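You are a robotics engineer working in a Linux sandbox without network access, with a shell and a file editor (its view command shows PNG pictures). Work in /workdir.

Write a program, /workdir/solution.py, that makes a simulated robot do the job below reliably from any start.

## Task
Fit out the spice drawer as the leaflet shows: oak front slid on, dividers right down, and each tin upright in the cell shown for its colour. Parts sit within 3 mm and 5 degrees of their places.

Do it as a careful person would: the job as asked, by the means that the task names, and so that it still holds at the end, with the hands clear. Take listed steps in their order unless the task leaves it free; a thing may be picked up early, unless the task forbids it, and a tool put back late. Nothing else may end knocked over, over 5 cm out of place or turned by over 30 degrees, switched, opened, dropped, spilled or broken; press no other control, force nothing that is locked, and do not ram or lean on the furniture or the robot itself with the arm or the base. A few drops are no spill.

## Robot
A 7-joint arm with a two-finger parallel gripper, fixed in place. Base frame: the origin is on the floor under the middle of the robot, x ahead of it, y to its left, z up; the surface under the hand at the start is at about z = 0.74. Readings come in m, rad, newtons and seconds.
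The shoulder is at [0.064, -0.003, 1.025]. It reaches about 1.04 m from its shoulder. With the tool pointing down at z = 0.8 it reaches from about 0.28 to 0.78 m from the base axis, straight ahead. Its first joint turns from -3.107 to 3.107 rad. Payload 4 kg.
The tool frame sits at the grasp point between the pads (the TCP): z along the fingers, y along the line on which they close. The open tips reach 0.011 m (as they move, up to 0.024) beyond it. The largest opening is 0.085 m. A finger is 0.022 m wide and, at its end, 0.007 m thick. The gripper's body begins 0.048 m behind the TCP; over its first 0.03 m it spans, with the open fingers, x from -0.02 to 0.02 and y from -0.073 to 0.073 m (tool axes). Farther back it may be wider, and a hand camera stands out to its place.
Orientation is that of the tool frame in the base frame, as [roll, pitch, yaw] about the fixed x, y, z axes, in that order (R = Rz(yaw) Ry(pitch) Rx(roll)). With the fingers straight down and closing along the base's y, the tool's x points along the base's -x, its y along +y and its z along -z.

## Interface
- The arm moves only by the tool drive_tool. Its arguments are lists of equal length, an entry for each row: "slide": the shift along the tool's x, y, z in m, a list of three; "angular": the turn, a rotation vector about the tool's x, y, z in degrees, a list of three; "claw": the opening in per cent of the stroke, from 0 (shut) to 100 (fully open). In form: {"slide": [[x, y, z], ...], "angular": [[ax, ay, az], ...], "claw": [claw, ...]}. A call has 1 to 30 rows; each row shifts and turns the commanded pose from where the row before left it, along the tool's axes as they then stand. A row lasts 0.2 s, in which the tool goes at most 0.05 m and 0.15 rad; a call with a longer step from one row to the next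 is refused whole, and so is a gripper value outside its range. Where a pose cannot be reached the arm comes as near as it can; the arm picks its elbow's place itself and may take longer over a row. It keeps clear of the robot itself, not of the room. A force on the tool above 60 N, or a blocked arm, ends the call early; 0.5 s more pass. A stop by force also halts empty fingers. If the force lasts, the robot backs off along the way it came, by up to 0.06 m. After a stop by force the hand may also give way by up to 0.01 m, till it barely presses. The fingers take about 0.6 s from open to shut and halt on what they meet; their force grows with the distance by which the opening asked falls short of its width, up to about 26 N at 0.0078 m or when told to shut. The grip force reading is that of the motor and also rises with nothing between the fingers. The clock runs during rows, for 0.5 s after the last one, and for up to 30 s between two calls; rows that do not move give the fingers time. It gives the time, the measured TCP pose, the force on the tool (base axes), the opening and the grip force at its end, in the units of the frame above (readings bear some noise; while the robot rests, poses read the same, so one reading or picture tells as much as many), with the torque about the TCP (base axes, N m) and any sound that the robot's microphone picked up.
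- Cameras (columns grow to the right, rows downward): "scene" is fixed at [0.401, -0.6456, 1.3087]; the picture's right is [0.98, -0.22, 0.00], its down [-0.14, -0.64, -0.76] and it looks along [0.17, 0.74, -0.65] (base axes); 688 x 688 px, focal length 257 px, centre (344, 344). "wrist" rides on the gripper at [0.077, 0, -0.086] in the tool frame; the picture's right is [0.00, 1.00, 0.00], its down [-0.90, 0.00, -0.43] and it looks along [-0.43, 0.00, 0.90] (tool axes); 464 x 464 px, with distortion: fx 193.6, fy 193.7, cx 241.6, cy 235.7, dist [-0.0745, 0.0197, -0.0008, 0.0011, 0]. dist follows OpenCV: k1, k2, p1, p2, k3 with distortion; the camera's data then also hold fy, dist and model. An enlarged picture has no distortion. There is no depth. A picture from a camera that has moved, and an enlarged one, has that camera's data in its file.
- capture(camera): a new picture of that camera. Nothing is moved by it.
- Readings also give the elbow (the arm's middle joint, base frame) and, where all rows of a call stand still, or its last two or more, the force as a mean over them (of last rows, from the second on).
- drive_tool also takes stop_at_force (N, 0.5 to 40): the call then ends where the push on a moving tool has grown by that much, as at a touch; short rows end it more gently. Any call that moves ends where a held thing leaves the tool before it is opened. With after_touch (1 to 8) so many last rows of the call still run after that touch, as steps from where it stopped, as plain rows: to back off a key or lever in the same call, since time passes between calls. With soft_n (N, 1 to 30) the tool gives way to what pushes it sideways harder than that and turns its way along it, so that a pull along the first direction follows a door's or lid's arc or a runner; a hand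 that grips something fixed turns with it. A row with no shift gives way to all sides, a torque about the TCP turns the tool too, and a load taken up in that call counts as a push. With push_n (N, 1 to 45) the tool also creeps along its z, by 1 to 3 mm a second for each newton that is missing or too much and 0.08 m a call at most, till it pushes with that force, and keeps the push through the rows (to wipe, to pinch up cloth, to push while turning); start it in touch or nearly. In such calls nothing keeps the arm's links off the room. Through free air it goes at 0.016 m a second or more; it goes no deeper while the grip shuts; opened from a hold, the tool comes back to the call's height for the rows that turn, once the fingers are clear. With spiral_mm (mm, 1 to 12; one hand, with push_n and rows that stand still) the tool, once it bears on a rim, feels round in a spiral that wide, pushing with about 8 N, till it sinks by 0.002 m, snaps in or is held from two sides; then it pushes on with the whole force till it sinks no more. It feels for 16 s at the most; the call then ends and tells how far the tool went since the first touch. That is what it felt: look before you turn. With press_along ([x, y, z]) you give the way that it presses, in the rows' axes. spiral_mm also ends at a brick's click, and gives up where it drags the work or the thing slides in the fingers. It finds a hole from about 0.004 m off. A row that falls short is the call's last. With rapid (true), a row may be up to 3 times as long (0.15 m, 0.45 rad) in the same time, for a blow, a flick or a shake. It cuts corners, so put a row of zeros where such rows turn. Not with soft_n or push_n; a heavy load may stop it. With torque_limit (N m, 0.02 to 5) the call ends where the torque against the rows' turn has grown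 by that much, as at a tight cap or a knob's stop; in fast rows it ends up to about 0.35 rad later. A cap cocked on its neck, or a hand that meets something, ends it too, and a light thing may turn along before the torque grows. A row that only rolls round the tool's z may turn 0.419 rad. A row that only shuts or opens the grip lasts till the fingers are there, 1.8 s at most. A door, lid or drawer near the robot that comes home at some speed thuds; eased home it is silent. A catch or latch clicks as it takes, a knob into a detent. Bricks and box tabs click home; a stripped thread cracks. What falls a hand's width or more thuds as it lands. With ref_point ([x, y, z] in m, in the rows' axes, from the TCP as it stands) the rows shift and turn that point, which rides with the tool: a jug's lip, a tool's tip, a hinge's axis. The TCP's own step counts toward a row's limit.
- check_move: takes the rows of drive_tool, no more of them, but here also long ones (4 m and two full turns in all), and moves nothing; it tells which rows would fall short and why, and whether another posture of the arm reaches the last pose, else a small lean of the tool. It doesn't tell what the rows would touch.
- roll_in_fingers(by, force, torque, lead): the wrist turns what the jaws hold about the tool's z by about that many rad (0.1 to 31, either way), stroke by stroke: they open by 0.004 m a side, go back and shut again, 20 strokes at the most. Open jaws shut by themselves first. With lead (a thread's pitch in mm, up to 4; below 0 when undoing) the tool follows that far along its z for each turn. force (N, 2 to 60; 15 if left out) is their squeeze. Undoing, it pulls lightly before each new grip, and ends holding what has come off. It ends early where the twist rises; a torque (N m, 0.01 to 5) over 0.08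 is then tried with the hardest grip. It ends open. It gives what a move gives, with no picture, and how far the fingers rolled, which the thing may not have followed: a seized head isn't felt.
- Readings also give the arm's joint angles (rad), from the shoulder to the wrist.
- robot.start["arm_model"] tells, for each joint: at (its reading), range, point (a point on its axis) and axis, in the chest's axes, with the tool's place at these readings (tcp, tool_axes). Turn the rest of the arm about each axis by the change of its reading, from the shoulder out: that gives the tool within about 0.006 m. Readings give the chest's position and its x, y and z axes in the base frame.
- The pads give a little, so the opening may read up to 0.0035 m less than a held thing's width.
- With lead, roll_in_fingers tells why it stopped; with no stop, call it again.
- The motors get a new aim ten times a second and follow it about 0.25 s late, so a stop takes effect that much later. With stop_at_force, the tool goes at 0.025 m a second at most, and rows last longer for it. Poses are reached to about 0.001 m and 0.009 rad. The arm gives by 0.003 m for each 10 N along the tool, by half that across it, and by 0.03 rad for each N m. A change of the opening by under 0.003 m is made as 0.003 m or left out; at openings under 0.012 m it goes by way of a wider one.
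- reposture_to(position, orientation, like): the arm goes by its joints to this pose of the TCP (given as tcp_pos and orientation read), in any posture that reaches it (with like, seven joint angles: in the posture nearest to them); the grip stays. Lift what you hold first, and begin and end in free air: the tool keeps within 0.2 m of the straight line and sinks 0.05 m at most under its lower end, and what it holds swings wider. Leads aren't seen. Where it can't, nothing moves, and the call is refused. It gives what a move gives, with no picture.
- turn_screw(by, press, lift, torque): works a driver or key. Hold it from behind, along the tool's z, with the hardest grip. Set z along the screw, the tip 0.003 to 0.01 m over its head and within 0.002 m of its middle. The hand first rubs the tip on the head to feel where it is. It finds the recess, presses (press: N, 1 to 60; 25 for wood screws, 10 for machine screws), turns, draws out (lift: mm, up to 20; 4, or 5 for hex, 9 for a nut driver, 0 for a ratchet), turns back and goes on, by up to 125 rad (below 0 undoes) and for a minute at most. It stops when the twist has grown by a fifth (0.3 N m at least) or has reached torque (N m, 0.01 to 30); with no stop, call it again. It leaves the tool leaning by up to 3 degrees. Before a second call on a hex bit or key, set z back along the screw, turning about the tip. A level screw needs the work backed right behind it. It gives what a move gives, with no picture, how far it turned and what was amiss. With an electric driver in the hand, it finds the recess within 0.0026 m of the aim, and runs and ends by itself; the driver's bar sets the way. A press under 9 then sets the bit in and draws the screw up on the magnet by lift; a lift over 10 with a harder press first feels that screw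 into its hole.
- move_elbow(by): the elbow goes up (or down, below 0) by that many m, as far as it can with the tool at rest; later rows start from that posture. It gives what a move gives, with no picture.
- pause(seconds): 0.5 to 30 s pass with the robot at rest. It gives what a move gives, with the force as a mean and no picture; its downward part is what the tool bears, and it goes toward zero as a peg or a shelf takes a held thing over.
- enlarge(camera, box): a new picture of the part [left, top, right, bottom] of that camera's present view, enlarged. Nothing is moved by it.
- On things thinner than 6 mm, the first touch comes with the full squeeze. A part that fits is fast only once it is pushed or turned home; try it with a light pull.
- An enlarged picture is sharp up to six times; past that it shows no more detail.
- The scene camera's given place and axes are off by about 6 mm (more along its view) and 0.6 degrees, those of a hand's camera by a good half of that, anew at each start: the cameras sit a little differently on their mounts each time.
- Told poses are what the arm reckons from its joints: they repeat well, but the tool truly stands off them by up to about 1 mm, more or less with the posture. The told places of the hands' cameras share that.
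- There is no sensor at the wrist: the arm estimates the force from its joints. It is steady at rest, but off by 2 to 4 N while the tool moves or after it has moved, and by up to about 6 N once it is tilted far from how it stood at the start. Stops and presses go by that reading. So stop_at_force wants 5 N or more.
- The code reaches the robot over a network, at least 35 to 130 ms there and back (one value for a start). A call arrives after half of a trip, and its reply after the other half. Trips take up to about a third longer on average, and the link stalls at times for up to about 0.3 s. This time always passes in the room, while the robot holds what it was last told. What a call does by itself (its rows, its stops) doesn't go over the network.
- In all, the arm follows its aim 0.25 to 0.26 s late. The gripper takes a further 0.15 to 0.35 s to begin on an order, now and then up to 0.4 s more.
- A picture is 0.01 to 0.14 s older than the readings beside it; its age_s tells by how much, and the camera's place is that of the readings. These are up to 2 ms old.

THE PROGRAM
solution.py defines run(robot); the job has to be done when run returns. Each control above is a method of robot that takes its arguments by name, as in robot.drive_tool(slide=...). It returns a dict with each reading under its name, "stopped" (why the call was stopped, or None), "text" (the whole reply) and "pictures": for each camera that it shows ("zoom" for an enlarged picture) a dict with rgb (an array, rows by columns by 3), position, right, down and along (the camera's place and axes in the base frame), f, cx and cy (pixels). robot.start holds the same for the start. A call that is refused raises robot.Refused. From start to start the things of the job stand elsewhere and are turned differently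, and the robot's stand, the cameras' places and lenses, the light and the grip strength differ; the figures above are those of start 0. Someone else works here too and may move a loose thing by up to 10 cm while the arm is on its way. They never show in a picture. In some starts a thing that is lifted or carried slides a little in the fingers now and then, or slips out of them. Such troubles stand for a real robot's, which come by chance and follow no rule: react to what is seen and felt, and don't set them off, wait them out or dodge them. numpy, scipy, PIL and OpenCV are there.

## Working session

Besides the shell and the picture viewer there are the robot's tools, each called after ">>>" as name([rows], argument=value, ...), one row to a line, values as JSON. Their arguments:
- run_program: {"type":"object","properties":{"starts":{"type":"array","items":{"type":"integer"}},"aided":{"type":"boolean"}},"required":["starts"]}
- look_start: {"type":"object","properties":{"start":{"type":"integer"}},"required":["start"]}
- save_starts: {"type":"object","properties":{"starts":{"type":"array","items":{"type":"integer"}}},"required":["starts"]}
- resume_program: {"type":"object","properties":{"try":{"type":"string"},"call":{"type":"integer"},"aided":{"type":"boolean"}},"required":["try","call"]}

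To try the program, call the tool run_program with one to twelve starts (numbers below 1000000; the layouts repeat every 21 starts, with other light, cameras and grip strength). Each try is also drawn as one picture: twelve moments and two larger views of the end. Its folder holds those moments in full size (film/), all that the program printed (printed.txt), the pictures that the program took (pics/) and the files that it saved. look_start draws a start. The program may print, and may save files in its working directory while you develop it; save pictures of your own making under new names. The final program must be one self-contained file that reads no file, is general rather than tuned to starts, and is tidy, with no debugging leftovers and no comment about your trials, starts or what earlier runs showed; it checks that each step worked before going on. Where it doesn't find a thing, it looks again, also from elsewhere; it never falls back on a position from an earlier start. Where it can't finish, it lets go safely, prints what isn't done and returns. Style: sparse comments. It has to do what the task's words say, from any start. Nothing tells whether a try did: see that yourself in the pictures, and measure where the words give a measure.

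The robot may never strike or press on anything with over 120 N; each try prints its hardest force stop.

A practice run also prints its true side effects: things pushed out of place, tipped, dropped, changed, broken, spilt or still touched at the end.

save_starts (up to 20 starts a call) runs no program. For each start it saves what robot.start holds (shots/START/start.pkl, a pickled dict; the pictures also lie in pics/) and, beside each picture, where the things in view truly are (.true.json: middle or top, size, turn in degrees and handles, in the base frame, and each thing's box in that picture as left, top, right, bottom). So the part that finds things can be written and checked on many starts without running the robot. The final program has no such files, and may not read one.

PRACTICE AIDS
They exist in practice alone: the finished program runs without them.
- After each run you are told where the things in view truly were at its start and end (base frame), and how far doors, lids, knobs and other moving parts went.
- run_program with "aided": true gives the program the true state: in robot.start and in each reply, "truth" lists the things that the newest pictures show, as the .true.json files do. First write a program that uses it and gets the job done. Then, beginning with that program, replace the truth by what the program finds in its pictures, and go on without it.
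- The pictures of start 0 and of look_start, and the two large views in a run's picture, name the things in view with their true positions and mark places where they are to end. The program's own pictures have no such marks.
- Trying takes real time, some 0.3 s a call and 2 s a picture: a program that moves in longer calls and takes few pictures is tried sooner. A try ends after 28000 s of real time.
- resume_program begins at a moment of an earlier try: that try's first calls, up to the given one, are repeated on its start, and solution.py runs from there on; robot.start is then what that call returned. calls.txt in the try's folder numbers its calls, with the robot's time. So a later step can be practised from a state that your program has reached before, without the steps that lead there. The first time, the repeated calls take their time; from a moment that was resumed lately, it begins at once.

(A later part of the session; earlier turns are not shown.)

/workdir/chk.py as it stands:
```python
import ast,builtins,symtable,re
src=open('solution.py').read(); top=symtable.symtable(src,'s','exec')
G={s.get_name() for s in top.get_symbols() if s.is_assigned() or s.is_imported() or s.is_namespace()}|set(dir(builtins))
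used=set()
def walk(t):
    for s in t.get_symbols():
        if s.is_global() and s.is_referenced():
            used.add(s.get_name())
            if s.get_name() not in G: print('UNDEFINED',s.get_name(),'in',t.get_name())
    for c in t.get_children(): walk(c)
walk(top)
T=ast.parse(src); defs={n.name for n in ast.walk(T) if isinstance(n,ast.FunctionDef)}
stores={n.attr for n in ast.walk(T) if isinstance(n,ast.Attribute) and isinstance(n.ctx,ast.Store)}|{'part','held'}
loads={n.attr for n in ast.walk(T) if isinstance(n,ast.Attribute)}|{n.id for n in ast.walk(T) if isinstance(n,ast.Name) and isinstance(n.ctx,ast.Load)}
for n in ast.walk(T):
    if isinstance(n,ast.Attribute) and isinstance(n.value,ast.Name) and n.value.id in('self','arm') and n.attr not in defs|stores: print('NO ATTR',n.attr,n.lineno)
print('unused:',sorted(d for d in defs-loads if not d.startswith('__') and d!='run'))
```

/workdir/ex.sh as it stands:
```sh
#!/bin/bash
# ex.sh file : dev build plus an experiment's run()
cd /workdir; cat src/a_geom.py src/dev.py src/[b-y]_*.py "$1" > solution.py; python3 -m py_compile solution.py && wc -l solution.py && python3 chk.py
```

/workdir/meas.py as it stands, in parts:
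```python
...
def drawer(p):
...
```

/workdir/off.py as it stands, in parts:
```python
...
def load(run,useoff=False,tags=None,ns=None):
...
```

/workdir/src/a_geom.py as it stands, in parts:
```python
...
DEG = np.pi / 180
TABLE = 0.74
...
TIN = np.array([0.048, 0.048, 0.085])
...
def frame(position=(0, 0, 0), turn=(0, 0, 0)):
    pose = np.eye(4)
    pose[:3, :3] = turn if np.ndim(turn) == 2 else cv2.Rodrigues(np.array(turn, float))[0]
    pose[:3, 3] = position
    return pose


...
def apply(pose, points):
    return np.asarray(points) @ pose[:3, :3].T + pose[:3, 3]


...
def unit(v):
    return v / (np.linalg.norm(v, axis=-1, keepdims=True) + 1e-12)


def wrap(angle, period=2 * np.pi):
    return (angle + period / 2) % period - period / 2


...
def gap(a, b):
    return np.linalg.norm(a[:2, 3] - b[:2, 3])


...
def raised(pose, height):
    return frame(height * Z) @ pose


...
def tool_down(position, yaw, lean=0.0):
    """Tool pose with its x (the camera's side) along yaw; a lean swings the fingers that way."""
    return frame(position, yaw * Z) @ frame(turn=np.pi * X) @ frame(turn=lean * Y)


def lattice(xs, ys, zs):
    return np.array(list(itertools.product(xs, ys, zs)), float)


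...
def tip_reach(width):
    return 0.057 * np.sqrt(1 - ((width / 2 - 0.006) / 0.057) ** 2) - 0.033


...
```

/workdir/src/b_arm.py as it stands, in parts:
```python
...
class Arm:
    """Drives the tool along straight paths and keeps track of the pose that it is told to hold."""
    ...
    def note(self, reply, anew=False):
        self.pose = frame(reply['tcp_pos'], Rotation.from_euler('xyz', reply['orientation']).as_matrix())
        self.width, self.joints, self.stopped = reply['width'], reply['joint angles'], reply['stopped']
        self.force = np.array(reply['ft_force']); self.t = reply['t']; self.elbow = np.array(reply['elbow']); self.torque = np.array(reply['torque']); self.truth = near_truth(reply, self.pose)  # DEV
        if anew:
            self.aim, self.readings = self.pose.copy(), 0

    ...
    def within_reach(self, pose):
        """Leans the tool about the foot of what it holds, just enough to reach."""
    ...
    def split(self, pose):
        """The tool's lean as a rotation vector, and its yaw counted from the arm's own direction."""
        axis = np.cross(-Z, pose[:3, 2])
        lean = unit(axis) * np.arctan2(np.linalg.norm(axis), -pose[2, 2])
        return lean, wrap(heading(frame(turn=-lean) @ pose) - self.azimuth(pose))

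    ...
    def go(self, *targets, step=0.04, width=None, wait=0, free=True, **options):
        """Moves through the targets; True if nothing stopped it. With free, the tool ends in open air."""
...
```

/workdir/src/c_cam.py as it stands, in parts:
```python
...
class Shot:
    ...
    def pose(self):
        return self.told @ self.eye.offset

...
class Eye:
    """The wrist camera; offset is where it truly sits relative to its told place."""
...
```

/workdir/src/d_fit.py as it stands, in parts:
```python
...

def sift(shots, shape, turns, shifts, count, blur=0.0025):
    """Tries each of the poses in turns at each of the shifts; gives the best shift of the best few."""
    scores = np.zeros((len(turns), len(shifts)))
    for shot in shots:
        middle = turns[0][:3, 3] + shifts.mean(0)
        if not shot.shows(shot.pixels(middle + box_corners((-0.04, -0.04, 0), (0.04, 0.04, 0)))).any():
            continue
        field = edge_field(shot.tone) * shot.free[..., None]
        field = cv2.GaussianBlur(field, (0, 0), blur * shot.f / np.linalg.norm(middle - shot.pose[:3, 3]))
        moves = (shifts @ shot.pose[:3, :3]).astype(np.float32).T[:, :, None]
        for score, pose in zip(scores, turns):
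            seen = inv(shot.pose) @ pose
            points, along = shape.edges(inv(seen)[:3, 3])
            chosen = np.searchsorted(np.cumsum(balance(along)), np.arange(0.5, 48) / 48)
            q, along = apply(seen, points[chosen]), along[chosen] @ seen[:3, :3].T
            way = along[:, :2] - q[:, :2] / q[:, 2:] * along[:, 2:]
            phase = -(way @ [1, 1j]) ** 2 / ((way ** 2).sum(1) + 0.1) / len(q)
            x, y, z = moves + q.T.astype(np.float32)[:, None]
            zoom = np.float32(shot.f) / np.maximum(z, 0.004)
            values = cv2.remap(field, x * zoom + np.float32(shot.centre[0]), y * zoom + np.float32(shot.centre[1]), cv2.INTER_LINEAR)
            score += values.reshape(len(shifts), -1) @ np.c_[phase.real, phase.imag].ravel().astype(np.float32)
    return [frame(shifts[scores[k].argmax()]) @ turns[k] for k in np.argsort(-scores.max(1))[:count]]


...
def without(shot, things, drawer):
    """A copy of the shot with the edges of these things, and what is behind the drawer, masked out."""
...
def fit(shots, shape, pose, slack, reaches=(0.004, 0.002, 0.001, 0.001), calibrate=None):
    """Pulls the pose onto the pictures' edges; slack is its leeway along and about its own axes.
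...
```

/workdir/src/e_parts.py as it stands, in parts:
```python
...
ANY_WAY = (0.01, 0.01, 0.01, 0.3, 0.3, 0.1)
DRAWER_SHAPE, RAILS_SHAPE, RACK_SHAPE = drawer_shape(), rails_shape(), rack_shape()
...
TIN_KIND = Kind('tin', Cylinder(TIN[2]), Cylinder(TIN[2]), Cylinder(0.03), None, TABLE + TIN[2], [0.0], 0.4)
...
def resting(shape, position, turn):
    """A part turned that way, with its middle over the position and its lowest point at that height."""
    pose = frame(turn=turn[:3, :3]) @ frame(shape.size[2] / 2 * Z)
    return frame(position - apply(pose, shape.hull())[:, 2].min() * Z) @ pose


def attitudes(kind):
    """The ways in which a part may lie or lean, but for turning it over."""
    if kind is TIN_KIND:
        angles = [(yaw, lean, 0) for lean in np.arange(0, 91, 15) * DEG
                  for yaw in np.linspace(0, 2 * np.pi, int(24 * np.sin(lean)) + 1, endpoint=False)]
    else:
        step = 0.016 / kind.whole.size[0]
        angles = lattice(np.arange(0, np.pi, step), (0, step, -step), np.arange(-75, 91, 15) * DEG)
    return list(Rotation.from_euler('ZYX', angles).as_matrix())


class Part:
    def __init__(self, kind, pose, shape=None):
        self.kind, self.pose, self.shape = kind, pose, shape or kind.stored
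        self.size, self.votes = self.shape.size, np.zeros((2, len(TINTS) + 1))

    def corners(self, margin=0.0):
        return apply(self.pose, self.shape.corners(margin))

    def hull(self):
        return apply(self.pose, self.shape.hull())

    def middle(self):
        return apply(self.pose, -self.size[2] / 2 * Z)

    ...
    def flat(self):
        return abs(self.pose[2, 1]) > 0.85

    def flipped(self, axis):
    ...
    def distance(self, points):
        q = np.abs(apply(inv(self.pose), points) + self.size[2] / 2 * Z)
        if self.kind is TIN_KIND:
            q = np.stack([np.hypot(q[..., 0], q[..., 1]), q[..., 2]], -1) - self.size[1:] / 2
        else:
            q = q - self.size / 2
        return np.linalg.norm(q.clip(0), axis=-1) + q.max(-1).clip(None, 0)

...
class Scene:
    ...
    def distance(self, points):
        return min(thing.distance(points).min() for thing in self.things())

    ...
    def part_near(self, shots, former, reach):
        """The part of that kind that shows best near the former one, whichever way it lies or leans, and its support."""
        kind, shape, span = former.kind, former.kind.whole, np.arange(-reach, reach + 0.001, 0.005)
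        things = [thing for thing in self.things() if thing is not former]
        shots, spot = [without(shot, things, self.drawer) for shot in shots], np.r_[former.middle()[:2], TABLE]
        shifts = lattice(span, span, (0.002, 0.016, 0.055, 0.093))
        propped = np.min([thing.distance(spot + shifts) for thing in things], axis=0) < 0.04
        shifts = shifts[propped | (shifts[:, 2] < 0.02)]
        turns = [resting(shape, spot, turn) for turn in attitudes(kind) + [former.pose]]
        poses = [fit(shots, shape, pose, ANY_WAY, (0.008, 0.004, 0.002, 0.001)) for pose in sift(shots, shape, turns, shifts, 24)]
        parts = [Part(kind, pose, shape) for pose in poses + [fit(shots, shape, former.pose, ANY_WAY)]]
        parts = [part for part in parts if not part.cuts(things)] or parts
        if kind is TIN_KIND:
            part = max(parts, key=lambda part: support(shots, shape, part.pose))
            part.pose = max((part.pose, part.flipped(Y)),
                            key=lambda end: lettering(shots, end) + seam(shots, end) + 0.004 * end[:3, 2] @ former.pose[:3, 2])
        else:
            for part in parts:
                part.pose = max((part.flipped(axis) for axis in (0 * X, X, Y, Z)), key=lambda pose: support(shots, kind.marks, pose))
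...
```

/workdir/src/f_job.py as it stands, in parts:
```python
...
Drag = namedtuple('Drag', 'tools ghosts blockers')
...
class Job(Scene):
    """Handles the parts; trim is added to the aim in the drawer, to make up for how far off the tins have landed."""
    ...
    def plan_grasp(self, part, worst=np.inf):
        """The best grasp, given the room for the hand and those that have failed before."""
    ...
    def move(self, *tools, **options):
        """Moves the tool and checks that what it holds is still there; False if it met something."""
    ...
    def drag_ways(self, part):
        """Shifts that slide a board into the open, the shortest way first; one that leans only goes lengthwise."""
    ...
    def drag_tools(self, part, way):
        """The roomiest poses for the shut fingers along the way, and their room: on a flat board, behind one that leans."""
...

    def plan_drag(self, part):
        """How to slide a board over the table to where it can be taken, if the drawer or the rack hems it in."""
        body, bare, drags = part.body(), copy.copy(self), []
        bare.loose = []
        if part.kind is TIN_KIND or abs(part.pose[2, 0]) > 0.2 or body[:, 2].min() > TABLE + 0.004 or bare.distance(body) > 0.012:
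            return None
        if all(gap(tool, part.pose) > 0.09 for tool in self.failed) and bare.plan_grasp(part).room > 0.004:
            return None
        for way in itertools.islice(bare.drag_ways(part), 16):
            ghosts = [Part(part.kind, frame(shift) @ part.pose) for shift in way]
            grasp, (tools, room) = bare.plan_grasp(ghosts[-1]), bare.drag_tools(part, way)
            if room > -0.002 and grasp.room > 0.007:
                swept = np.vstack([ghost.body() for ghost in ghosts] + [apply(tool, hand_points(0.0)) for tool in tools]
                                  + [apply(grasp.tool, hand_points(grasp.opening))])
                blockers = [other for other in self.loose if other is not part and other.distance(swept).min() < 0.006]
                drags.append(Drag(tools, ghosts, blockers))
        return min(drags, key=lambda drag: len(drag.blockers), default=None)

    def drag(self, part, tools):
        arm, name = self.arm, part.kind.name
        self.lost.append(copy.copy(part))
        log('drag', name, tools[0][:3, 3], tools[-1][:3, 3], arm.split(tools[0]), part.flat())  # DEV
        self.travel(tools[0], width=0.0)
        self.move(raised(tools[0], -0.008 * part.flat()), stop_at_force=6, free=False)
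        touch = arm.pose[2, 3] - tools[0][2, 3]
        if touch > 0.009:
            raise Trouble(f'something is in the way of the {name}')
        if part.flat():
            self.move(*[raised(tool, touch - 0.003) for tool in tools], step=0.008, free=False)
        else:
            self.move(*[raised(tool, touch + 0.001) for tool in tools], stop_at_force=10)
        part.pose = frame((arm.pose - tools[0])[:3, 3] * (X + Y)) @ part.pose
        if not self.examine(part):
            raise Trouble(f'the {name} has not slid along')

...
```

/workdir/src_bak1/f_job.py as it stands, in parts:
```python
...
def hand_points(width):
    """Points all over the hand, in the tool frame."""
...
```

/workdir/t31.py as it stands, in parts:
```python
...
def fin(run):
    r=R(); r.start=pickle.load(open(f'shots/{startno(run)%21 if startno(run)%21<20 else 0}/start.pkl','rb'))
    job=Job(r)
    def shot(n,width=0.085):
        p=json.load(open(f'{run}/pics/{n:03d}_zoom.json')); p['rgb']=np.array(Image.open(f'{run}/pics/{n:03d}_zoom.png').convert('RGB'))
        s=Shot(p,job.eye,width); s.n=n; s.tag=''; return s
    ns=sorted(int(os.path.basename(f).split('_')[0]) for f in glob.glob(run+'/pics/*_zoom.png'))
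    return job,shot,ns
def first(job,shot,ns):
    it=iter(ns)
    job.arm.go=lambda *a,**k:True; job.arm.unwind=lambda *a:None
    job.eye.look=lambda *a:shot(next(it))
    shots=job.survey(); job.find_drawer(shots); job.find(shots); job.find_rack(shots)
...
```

```bash
cd /workdir && python3 - <<'E'
def sub(f,a,b):
    s=open(f).read(); assert s.count(a)==1,(f,a,s.count(a)); open(f,'w').write(s.replace(a,b))
e,f='src/e_parts.py','src/f_job.py'
sub(e,'''def attitudes(kind):
    """The ways in which a part may lie or lean, but for turning it over."""
''','''def attitudes(kind, steep):
    """The ways in which a part may lie or lean, but for turning it over; with steep, a board has one end well up."""
''')
sub(e,'''    else:
        step = 0.016 / kind.whole.size[0]
''','''    elif steep:
        step = 0.032 / kind.whole.size[0]
        angles = lattice(np.arange(0, np.pi, step), step * np.r_[-4:0, 1:5], np.arange(-60, 91, 30) * DEG)
    else:
        step = 0.016 / kind.whole.size[0]
''')
sub(e,'''    return list(Rotation.from_euler('ZYX', angles).as_matrix())

''','''    return list(Rotation.from_euler('ZYX', angles).as_matrix())


def rough_poses(shots, former, things, reach):
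    """Where a fallen part may be: searched finely on the usual levels, and coarsely for where it hangs between things."""
    shape, spot = former.kind.whole, np.r_[former.middle()[:2], TABLE]
    for steep, cell, levels in ((False, 0.005, (0.002, 0.016, 0.055, 0.093)), (True, 0.01, np.arange(0.002, 0.08, 0.01))):
        span = np.arange(-reach, reach + 0.001, cell)
        shifts = lattice(span, span, levels)
        propped = np.min([thing.distance(spot + shifts) for thing in things], axis=0) < 0.04 + steep * shape.size[0] / 3
        turns = [resting(shape, spot, turn) for turn in attitudes(former.kind, steep) + [former.pose]]
        yield from sift(shots, shape, turns, shifts[propped | (shifts[:, 2] < 0.02)], 12 if steep else 24, cell / 2)

''')
sub(e,'''        kind, shape, span = former.kind, former.kind.whole, np.arange(-reach, reach + 0.001, 0.005)
        things = [thing for thing in self.things() if thing is not former]
        shots, spot = [without(shot, things, self.drawer) for shot in shots], np.r_[former.middle()[:2], TABLE]
        shifts = lattice(span, span, (0.002, 0.016, 0.055, 0.093))
        propped = np.min([thing.distance(spot + shifts) for thing in things], axis=0) < 0.04
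        shifts = shifts[propped | (shifts[:, 2] < 0.02)]
        turns = [resting(shape, spot, turn) for turn in attitudes(kind) + [former.pose]]
        poses = [fit(shots, shape, pose, ANY_WAY, (0.008, 0.004, 0.002, 0.001)) for pose in sift(shots, shape, turns, shifts, 24)]
''','''        kind, shape = former.kind, former.kind.whole
        things = [thing for thing in self.things() if thing is not former]
        shots = [without(shot, things, self.drawer) for shot in shots]
        poses = [fit(shots, shape, pose, ANY_WAY, (0.008, 0.004, 0.002, 0.001)) for pose in rough_poses(shots, former, things, reach)]
''')
sub('src/d_fit.py','def sift(shots, shape, turns, shifts, count, blur=0.0025):','def sift(shots, shape, turns, shifts, count, blur):')
sub(e,'''        return abs(self.pose[2, 1]) > 0.85
''','''        return abs(self.pose[2, 2]) < 0.2 if self.kind is TIN_KIND else abs(self.pose[2, 1]) > 0.85
''')
s=open(f).read(); a=s.index('    def plan_drag(self, part):'); b=s.index('    def drag(self, part, tools):')
s=s[:a]+'''    def slides(self, board):
        """Ways to slide a hemmed-in board over the table: the tool's poses, the board as it passes them, the grasp at the end."""
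        body = board.body()
        if abs(board.pose[2, 0]) > 0.2 or body[:, 2].min() > TABLE + 0.004 or self.distance(body) > 0.012:
            return
        if all(gap(tool, board.pose) > 0.09 for tool in self.failed) and self.plan_grasp(board).room > 0.004:
            return
        for way in itertools.islice(self.drag_ways(board), 16):
            ghosts = [Part(board.kind, frame(shift) @ board.pose) for shift in way]
            grasp, (tools, room) = self.plan_grasp(ghosts[-1]), self.drag_tools(board, way)
            if room > -0.002 and grasp.room > 0.007:
                yield tools, ghosts, grasp

    def rolls(self, tin):
        """Likewise for a lying tin, which rolls half as far as the shut fingers go on top of it."""
        room = self.plan_grasp(tin).room if tin.flat() else np.inf
        if room > 0.004:
            return
        top, azimuth = tin.middle() + (TIN[0] / 2 + tip_reach(0)) * Z, self.arm.azimuth(tin.pose)
        for lead, side in itertools.product((0.008, 0.003), (1, -1)):
            away = side * unit(np.cross(Z, tin.pose[:3, 2]))
            yaw = azimuth + wrap(np.arctan2(away[1], away[0]) - azimuth, np.pi)
            tools = [self.arm.within_reach(tool_down(top + s * away, yaw)) for s in (-lead, lead + 0.016)]
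            ghost = Part(TIN_KIND, frame((lead + 0.008) * away) @ tin.pose)
            grasp = self.plan_grasp(ghost)
            if grasp.tool is not None and grasp.room > room + 0.003 and self.distance(apply(tools[0], hand_points(0.0))) > 0.001:
                yield tools, [ghost], grasp

    def plan_drag(self, part):
        """How to get a part to where it can be taken, if the drawer or the rack hems it in."""
        bare, drags = copy.copy(self), []
        bare.loose = []
        for tools, ghosts, grasp in bare.rolls(part) if part.kind is TIN_KIND else bare.slides(part):
            swept = np.vstack([ghost.body() for ghost in ghosts] + [apply(tool, hand_points(0.0)) for tool in tools]
                              + [apply(grasp.tool, hand_points(grasp.opening))])
            blockers = [other for other in self.loose if other is not part and other.distance(swept).min() < 0.006]
            drags.append(Drag(tools, ghosts, blockers))
        return min(drags, key=lambda drag: len(drag.blockers), default=None)

'''+s[b:]
open(f,'w').write(s)
sub(f,"""            self.move(*[raised(tool, touch - 0.003) for tool in tools], step=0.008, free=False)
""","""            self.move(*[raised(tool, touch - 0.003) for tool in tools], step=0.003 if part.kind is TIN_KIND else 0.008, free=False)
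""")
E
cat > rs.py <<'E'
"""rs.py run ndone 'lostkind,x,y,z' nsteps : writes dev/er.py, a run() that goes on from a resumed moment"""
from t31 import *
import base64
run,ndone,lost,nsteps=sys.argv[1],int(sys.argv[2]),sys.argv[3].split(','),int(sys.argv[4])
job,shot,ns=fin(run); first(job,shot,ns)
st=job.robot.start
lens=json.load(open(run+'/pics/000_wrist.json'))
arm={k:getattr(job.arm,k) for k in ('shoulder','hand','upper','fore')}
blob=base64.b64encode(pickle.dumps(dict(arm={k:np.asarray(v).tolist() for k,v in arm.items()},lens=lens,mount=job.eye.mount.tolist(),offset=job.eye.offset.tolist(),drawer=job.drawer.pose.tolist(),rack=job.rack.pose.tolist()))).decode()
open('dev/er.py','w').write(f'''

def run(robot):
    import base64
    d = pickle.loads(base64.b64decode({blob!r}))
    def arm_init(self, robot):
        self.robot, self.claw, self.load = robot, 50.0, np.zeros(3)
        for k, v in d['arm'].items(): setattr(self, k, np.array(v))
        self.note(robot.start, True)
    def eye_init(self, robot, arm):
        self.robot, self.arm, self.lens = robot, arm, dict(d['lens'], rgb=np.zeros((464, 464, 3)))
        self.mount, self.offset = np.array(d['mount']), np.array(d['offset'])
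    Arm.__init__, Eye.__init__ = arm_init, eye_init
    job = Job(robot)
    job.drawer, job.rack = Part(None, np.array(d['drawer']), DRAWER_SHAPE), Part(None, np.array(d['rack']), RACK_SHAPE)
    job.done, job.todo = job.todo[:{ndone}], job.todo[{ndone}:]
    job.lost = [Part({lost[0]}_KIND, frame(({lost[1]}, {lost[2]}, {lost[3]})))]
    job.arm.go(raised(job.arm.aim, 0.05))
    orig = job.fit_part
    def fit_part(step):
        if len(job.done) >= {ndone + nsteps}: raise KeyboardInterrupt
        orig(step)
    job.fit_part = fit_part
    try: job.run()
    except KeyboardInterrupt: pass
''')
E
cat runs/058_start136/pics/000_wrist.json; python3 rs.py runs/058_start136 0 FRONT,0.569,-0.276,0.96 1 && ./ex.sh dev/er.py; grep -n reposture runs/058_start136/calls.txt | head -3; grep -n reposture runs/058_start133/calls.txt | head -4
```

```text
{"position": [0.3677, -0.1176, 1.1371], "right": [-0.0011, 1.0, 0.0002], "down": [0.9033, 0.001, 0.4289], "along": [0.4289, 0.0006, -0.9033], "f": 193.6, "cx": 241.6, "cy": 235.7, "fy": 193.7, "dist": [-0.0745, 0.0197, -0.0008, 0.0011, 0], "model": "radial", "age_s": 0.032}1824 solution.py
unused: []
3:3 13.4 s reposture_to
45:45 87.5 s reposture_to
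88:88 222.0 s reposture_to
3:3 12.4 s reposture_to
184:184 379.7 s reposture_to
287:287 538.5 s reposture_to
326:326 629.9 s reposture_to
```

```bash
cd /workdir && ls && ls runs | tail -30 && cat ex.sh build.sh && cat dev/er.py && wc -l src/*.py
```

```text
__pycache__
build.sh
cal3.npy
chk.py
closer.pkl
col.pkl
dev
ex.sh
final_049.py
final_050.py
final_053.py
final_058.py
lay.py
lay.txt
ls_pics.py
m.png
m2.png
m_scene.png
m_t1.png
m_t7.png
meas.py
meas2.py
meas3.py
mo.py
mont.py
o1.txt
o2.txt
off.py
par3.pkl
par3b.pkl
pics
res.py
rs.py
runs
shots
slips.py
solution.py
src
src_bak1
src_bak10
src_bak11
src_bak12
src_bak2
src_bak3
src_bak4
src_bak5
src_bak6
src_bak7
src_bak8
src_bak9
st_slide.py
st_weave.py
start0
t.py
t1.py
t10.py
t11.py
t12.py
t13.py
t14.py
t15.py
t16.py
t17.py
t18.py
t19.py
t2.py
t20.py
t21.py
t22.py
t23.py
t24.py
t25.py
t26.py
t27.py
t28.py
t29.py
t3.py
t30.py
t31.py
t32.py
t33.py
t34.py
t35.py
t3b.py
t4.py
t5.py
t6.py
t7.py
t8.py
t9.py
tins.pkl
tr.py
v.py
v2.py
vt.py
053_start105
053_start115
053_start118
053_start119
053_start120
053_start121
053_start122
053_start123
053_start124
053_start126
053_start127
054_start115
055_start115
056_start115
057_start115
057_start117
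057_start120
057_start121
058_start125
058_start128
058_start129
058_start130
058_start131
058_start132
058_start133
058_start134
058_start135
058_start136
058_start137
058_start138
#!/bin/bash
# ex.sh file : dev build plus an experiment's run()
cd /workdir; cat src/a_geom.py src/dev.py src/[b-y]_*.py "$1" > solution.py; python3 -m py_compile solution.py && wc -l solution.py && python3 chk.py
#!/bin/bash
# build.sh [final]
cd /workdir
if [ "$1" = final ]; then cat src/[a-y]_*.py | grep -v '# DEV$' > solution.py
else cat src/a_geom.py src/dev.py src/[b-y]_*.py > solution.py; fi
python3 -m py_compile solution.py && wc -l solution.py && python3 chk.py


def run(robot):
    import base64
    d = pickle.loads(base64.b64decode('gASVTgQAAAAAAAB9lCiMA2FybZR9lCiMCHNob3VsZGVylF2UKEc/rsVtXPqs2kc++SpzcRDkVEc/8GTC+De0omWMBGhhbmSURz/TztpOw1RTjAV1cHBlcpRHP9ruKmNJE9aMBGZvcmWURz/UHw6rvBczdYwEbGVuc5R9lCiMCHBvc2l0aW9ulF2UKEc/14hllK9PDke/vhsImgJ1JUc/8jGPxQSBb2WMBXJpZ2h0lF2UKEe/UgW8AaNuL0c/8AAAAAAAAEc/Kjbi6xxDLWWMBGRvd26UXZQoRz/s59Vmz0HyRz9QYk3S8an8Rz/bcxj8UEgXZYwFYWxvbmeUXZQoRz/bcxj8UEgXRz9DqSowVTJhR7/s59Vmz0HyZYwBZpRHQGgzMzMzMzOMAmN4lEdAbjMzMzMzM4wCY3mUR0BtdmZmZmZmjAJmeZRHQGg2ZmZmZmaMBGRpc3SUXZQoR7+zEm6XjU/fRz+ULDye7L+xR79KNuLrHEMtRz9SBbwBo24vSwBljAVtb2RlbJSMBnJhZGlhbJSMBWFnZV9zlEc/oGJN0vGp/HWMBW1vdW50lF2UKF2UKEc/FE12FQurike/7Nu24b53NUe/26ezVDlvLUc/s6/Tqprg9GVdlChHP+///+4jJutHvwMgW4yJRPFHPzC8XYdLMndHv05aBdK7RwBlXZQoR78wIDMwlr+SR7/bp7NaBfZIRz/s27bQHkMIR7+2JOamExHgZV2UKEcAAAAAAAAAAEcAAAAAAAAAAEcAAAAAAAAAAEc/8AAAAAAAAGVljAZvZmZzZXSUXZQoXZQoRz/v//3pQg/CRz9CvB2wFHMbR79VJGgsF5W9R79BYlFC4Lo3ZV2UKEe/QxBci1P/tUc/7/+/6zGZPEe/f+5nzH1MGkc/XtWA3vZwJGVdlChHP1URjATjhgpHP3/vLz24kB9HP+//vocMNbBHv2zw9LF8kyBlXZQoRwAAAAAAAAAARwAAAAAAAAAARwAAAAAAAAAARz/wAAAAAAAAZWWMBmRyYXdlcpRdlChdlChHP1aj0ouj/rpHP+///f9u6itHPVGati4NzG5HP+Ir7dXEL9xlXZQoR7/v//3/buoqRz9Wo9KLo/65R72LupVcctt8R7+73WQbHfa+ZV2UKEe9i7ta6B38sUe9UUw8JfC97kc/8AAAAAAAAEc/6Yk3S8UUIWVdlChHAAAAAAAAAABHAAAAAAAAAABHAAAAAAAAAABHP/AAAAAAAABlZYwEcmFja5RdlChdlChHv4jcBLczmulHv+//ZX8MZT5HAAAAAAAAAABHP+affw22tx5lXZQoRz/v/2V/DGU+R7+I3AS3M5rpRwAAAAAAAAAAR7+qq1/Y5y4uZV2UKEcAAAAAAAAAAEcAAAAAAAAAAEc/7////////kc/6EGJN0vGqGVdlChHAAAAAAAAAABHAAAAAAAAAABHAAAAAAAAAABHP/AAAAAAAABlZXUu'))
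    def arm_init(self, robot):
        self.robot, self.claw, self.load = robot, 50.0, np.zeros(3)
        for k, v in d['arm'].items(): setattr(self, k, np.array(v))
        self.note(robot.start, True)
    def eye_init(self, robot, arm):
        self.robot, self.arm, self.lens = robot, arm, dict(d['lens'], rgb=np.zeros((464, 464, 3)))
        self.mount, self.offset = np.array(d['mount']), np.array(d['offset'])
    Arm.__init__, Eye.__init__ = arm_init, eye_init
    job = Job(robot)
    job.drawer, job.rack = Part(None, np.array(d['drawer']), DRAWER_SHAPE), Part(None, np.array(d['rack']), RACK_SHAPE)
    job.done, job.todo = job.todo[:0], job.todo[0:]
    job.lost = [Part(FRONT_KIND, frame((0.569, -0.276, 0.96)))]
    job.arm.go(raised(job.arm.aim, 0.05))
    orig = job.fit_part
    def fit_part(step):
        if len(job.done) >= 1: raise KeyboardInterrupt
        orig(step)
    job.fit_part = fit_part
    try: job.run()
    except KeyboardInterrupt: pass
  130 src/a_geom.py
  128 src/b_arm.py
   69 src/c_cam.py
  336 src/d_fit.py
   22 src/dev.py
  487 src/e_parts.py
  627 src/f_job.py
 1799 total
```

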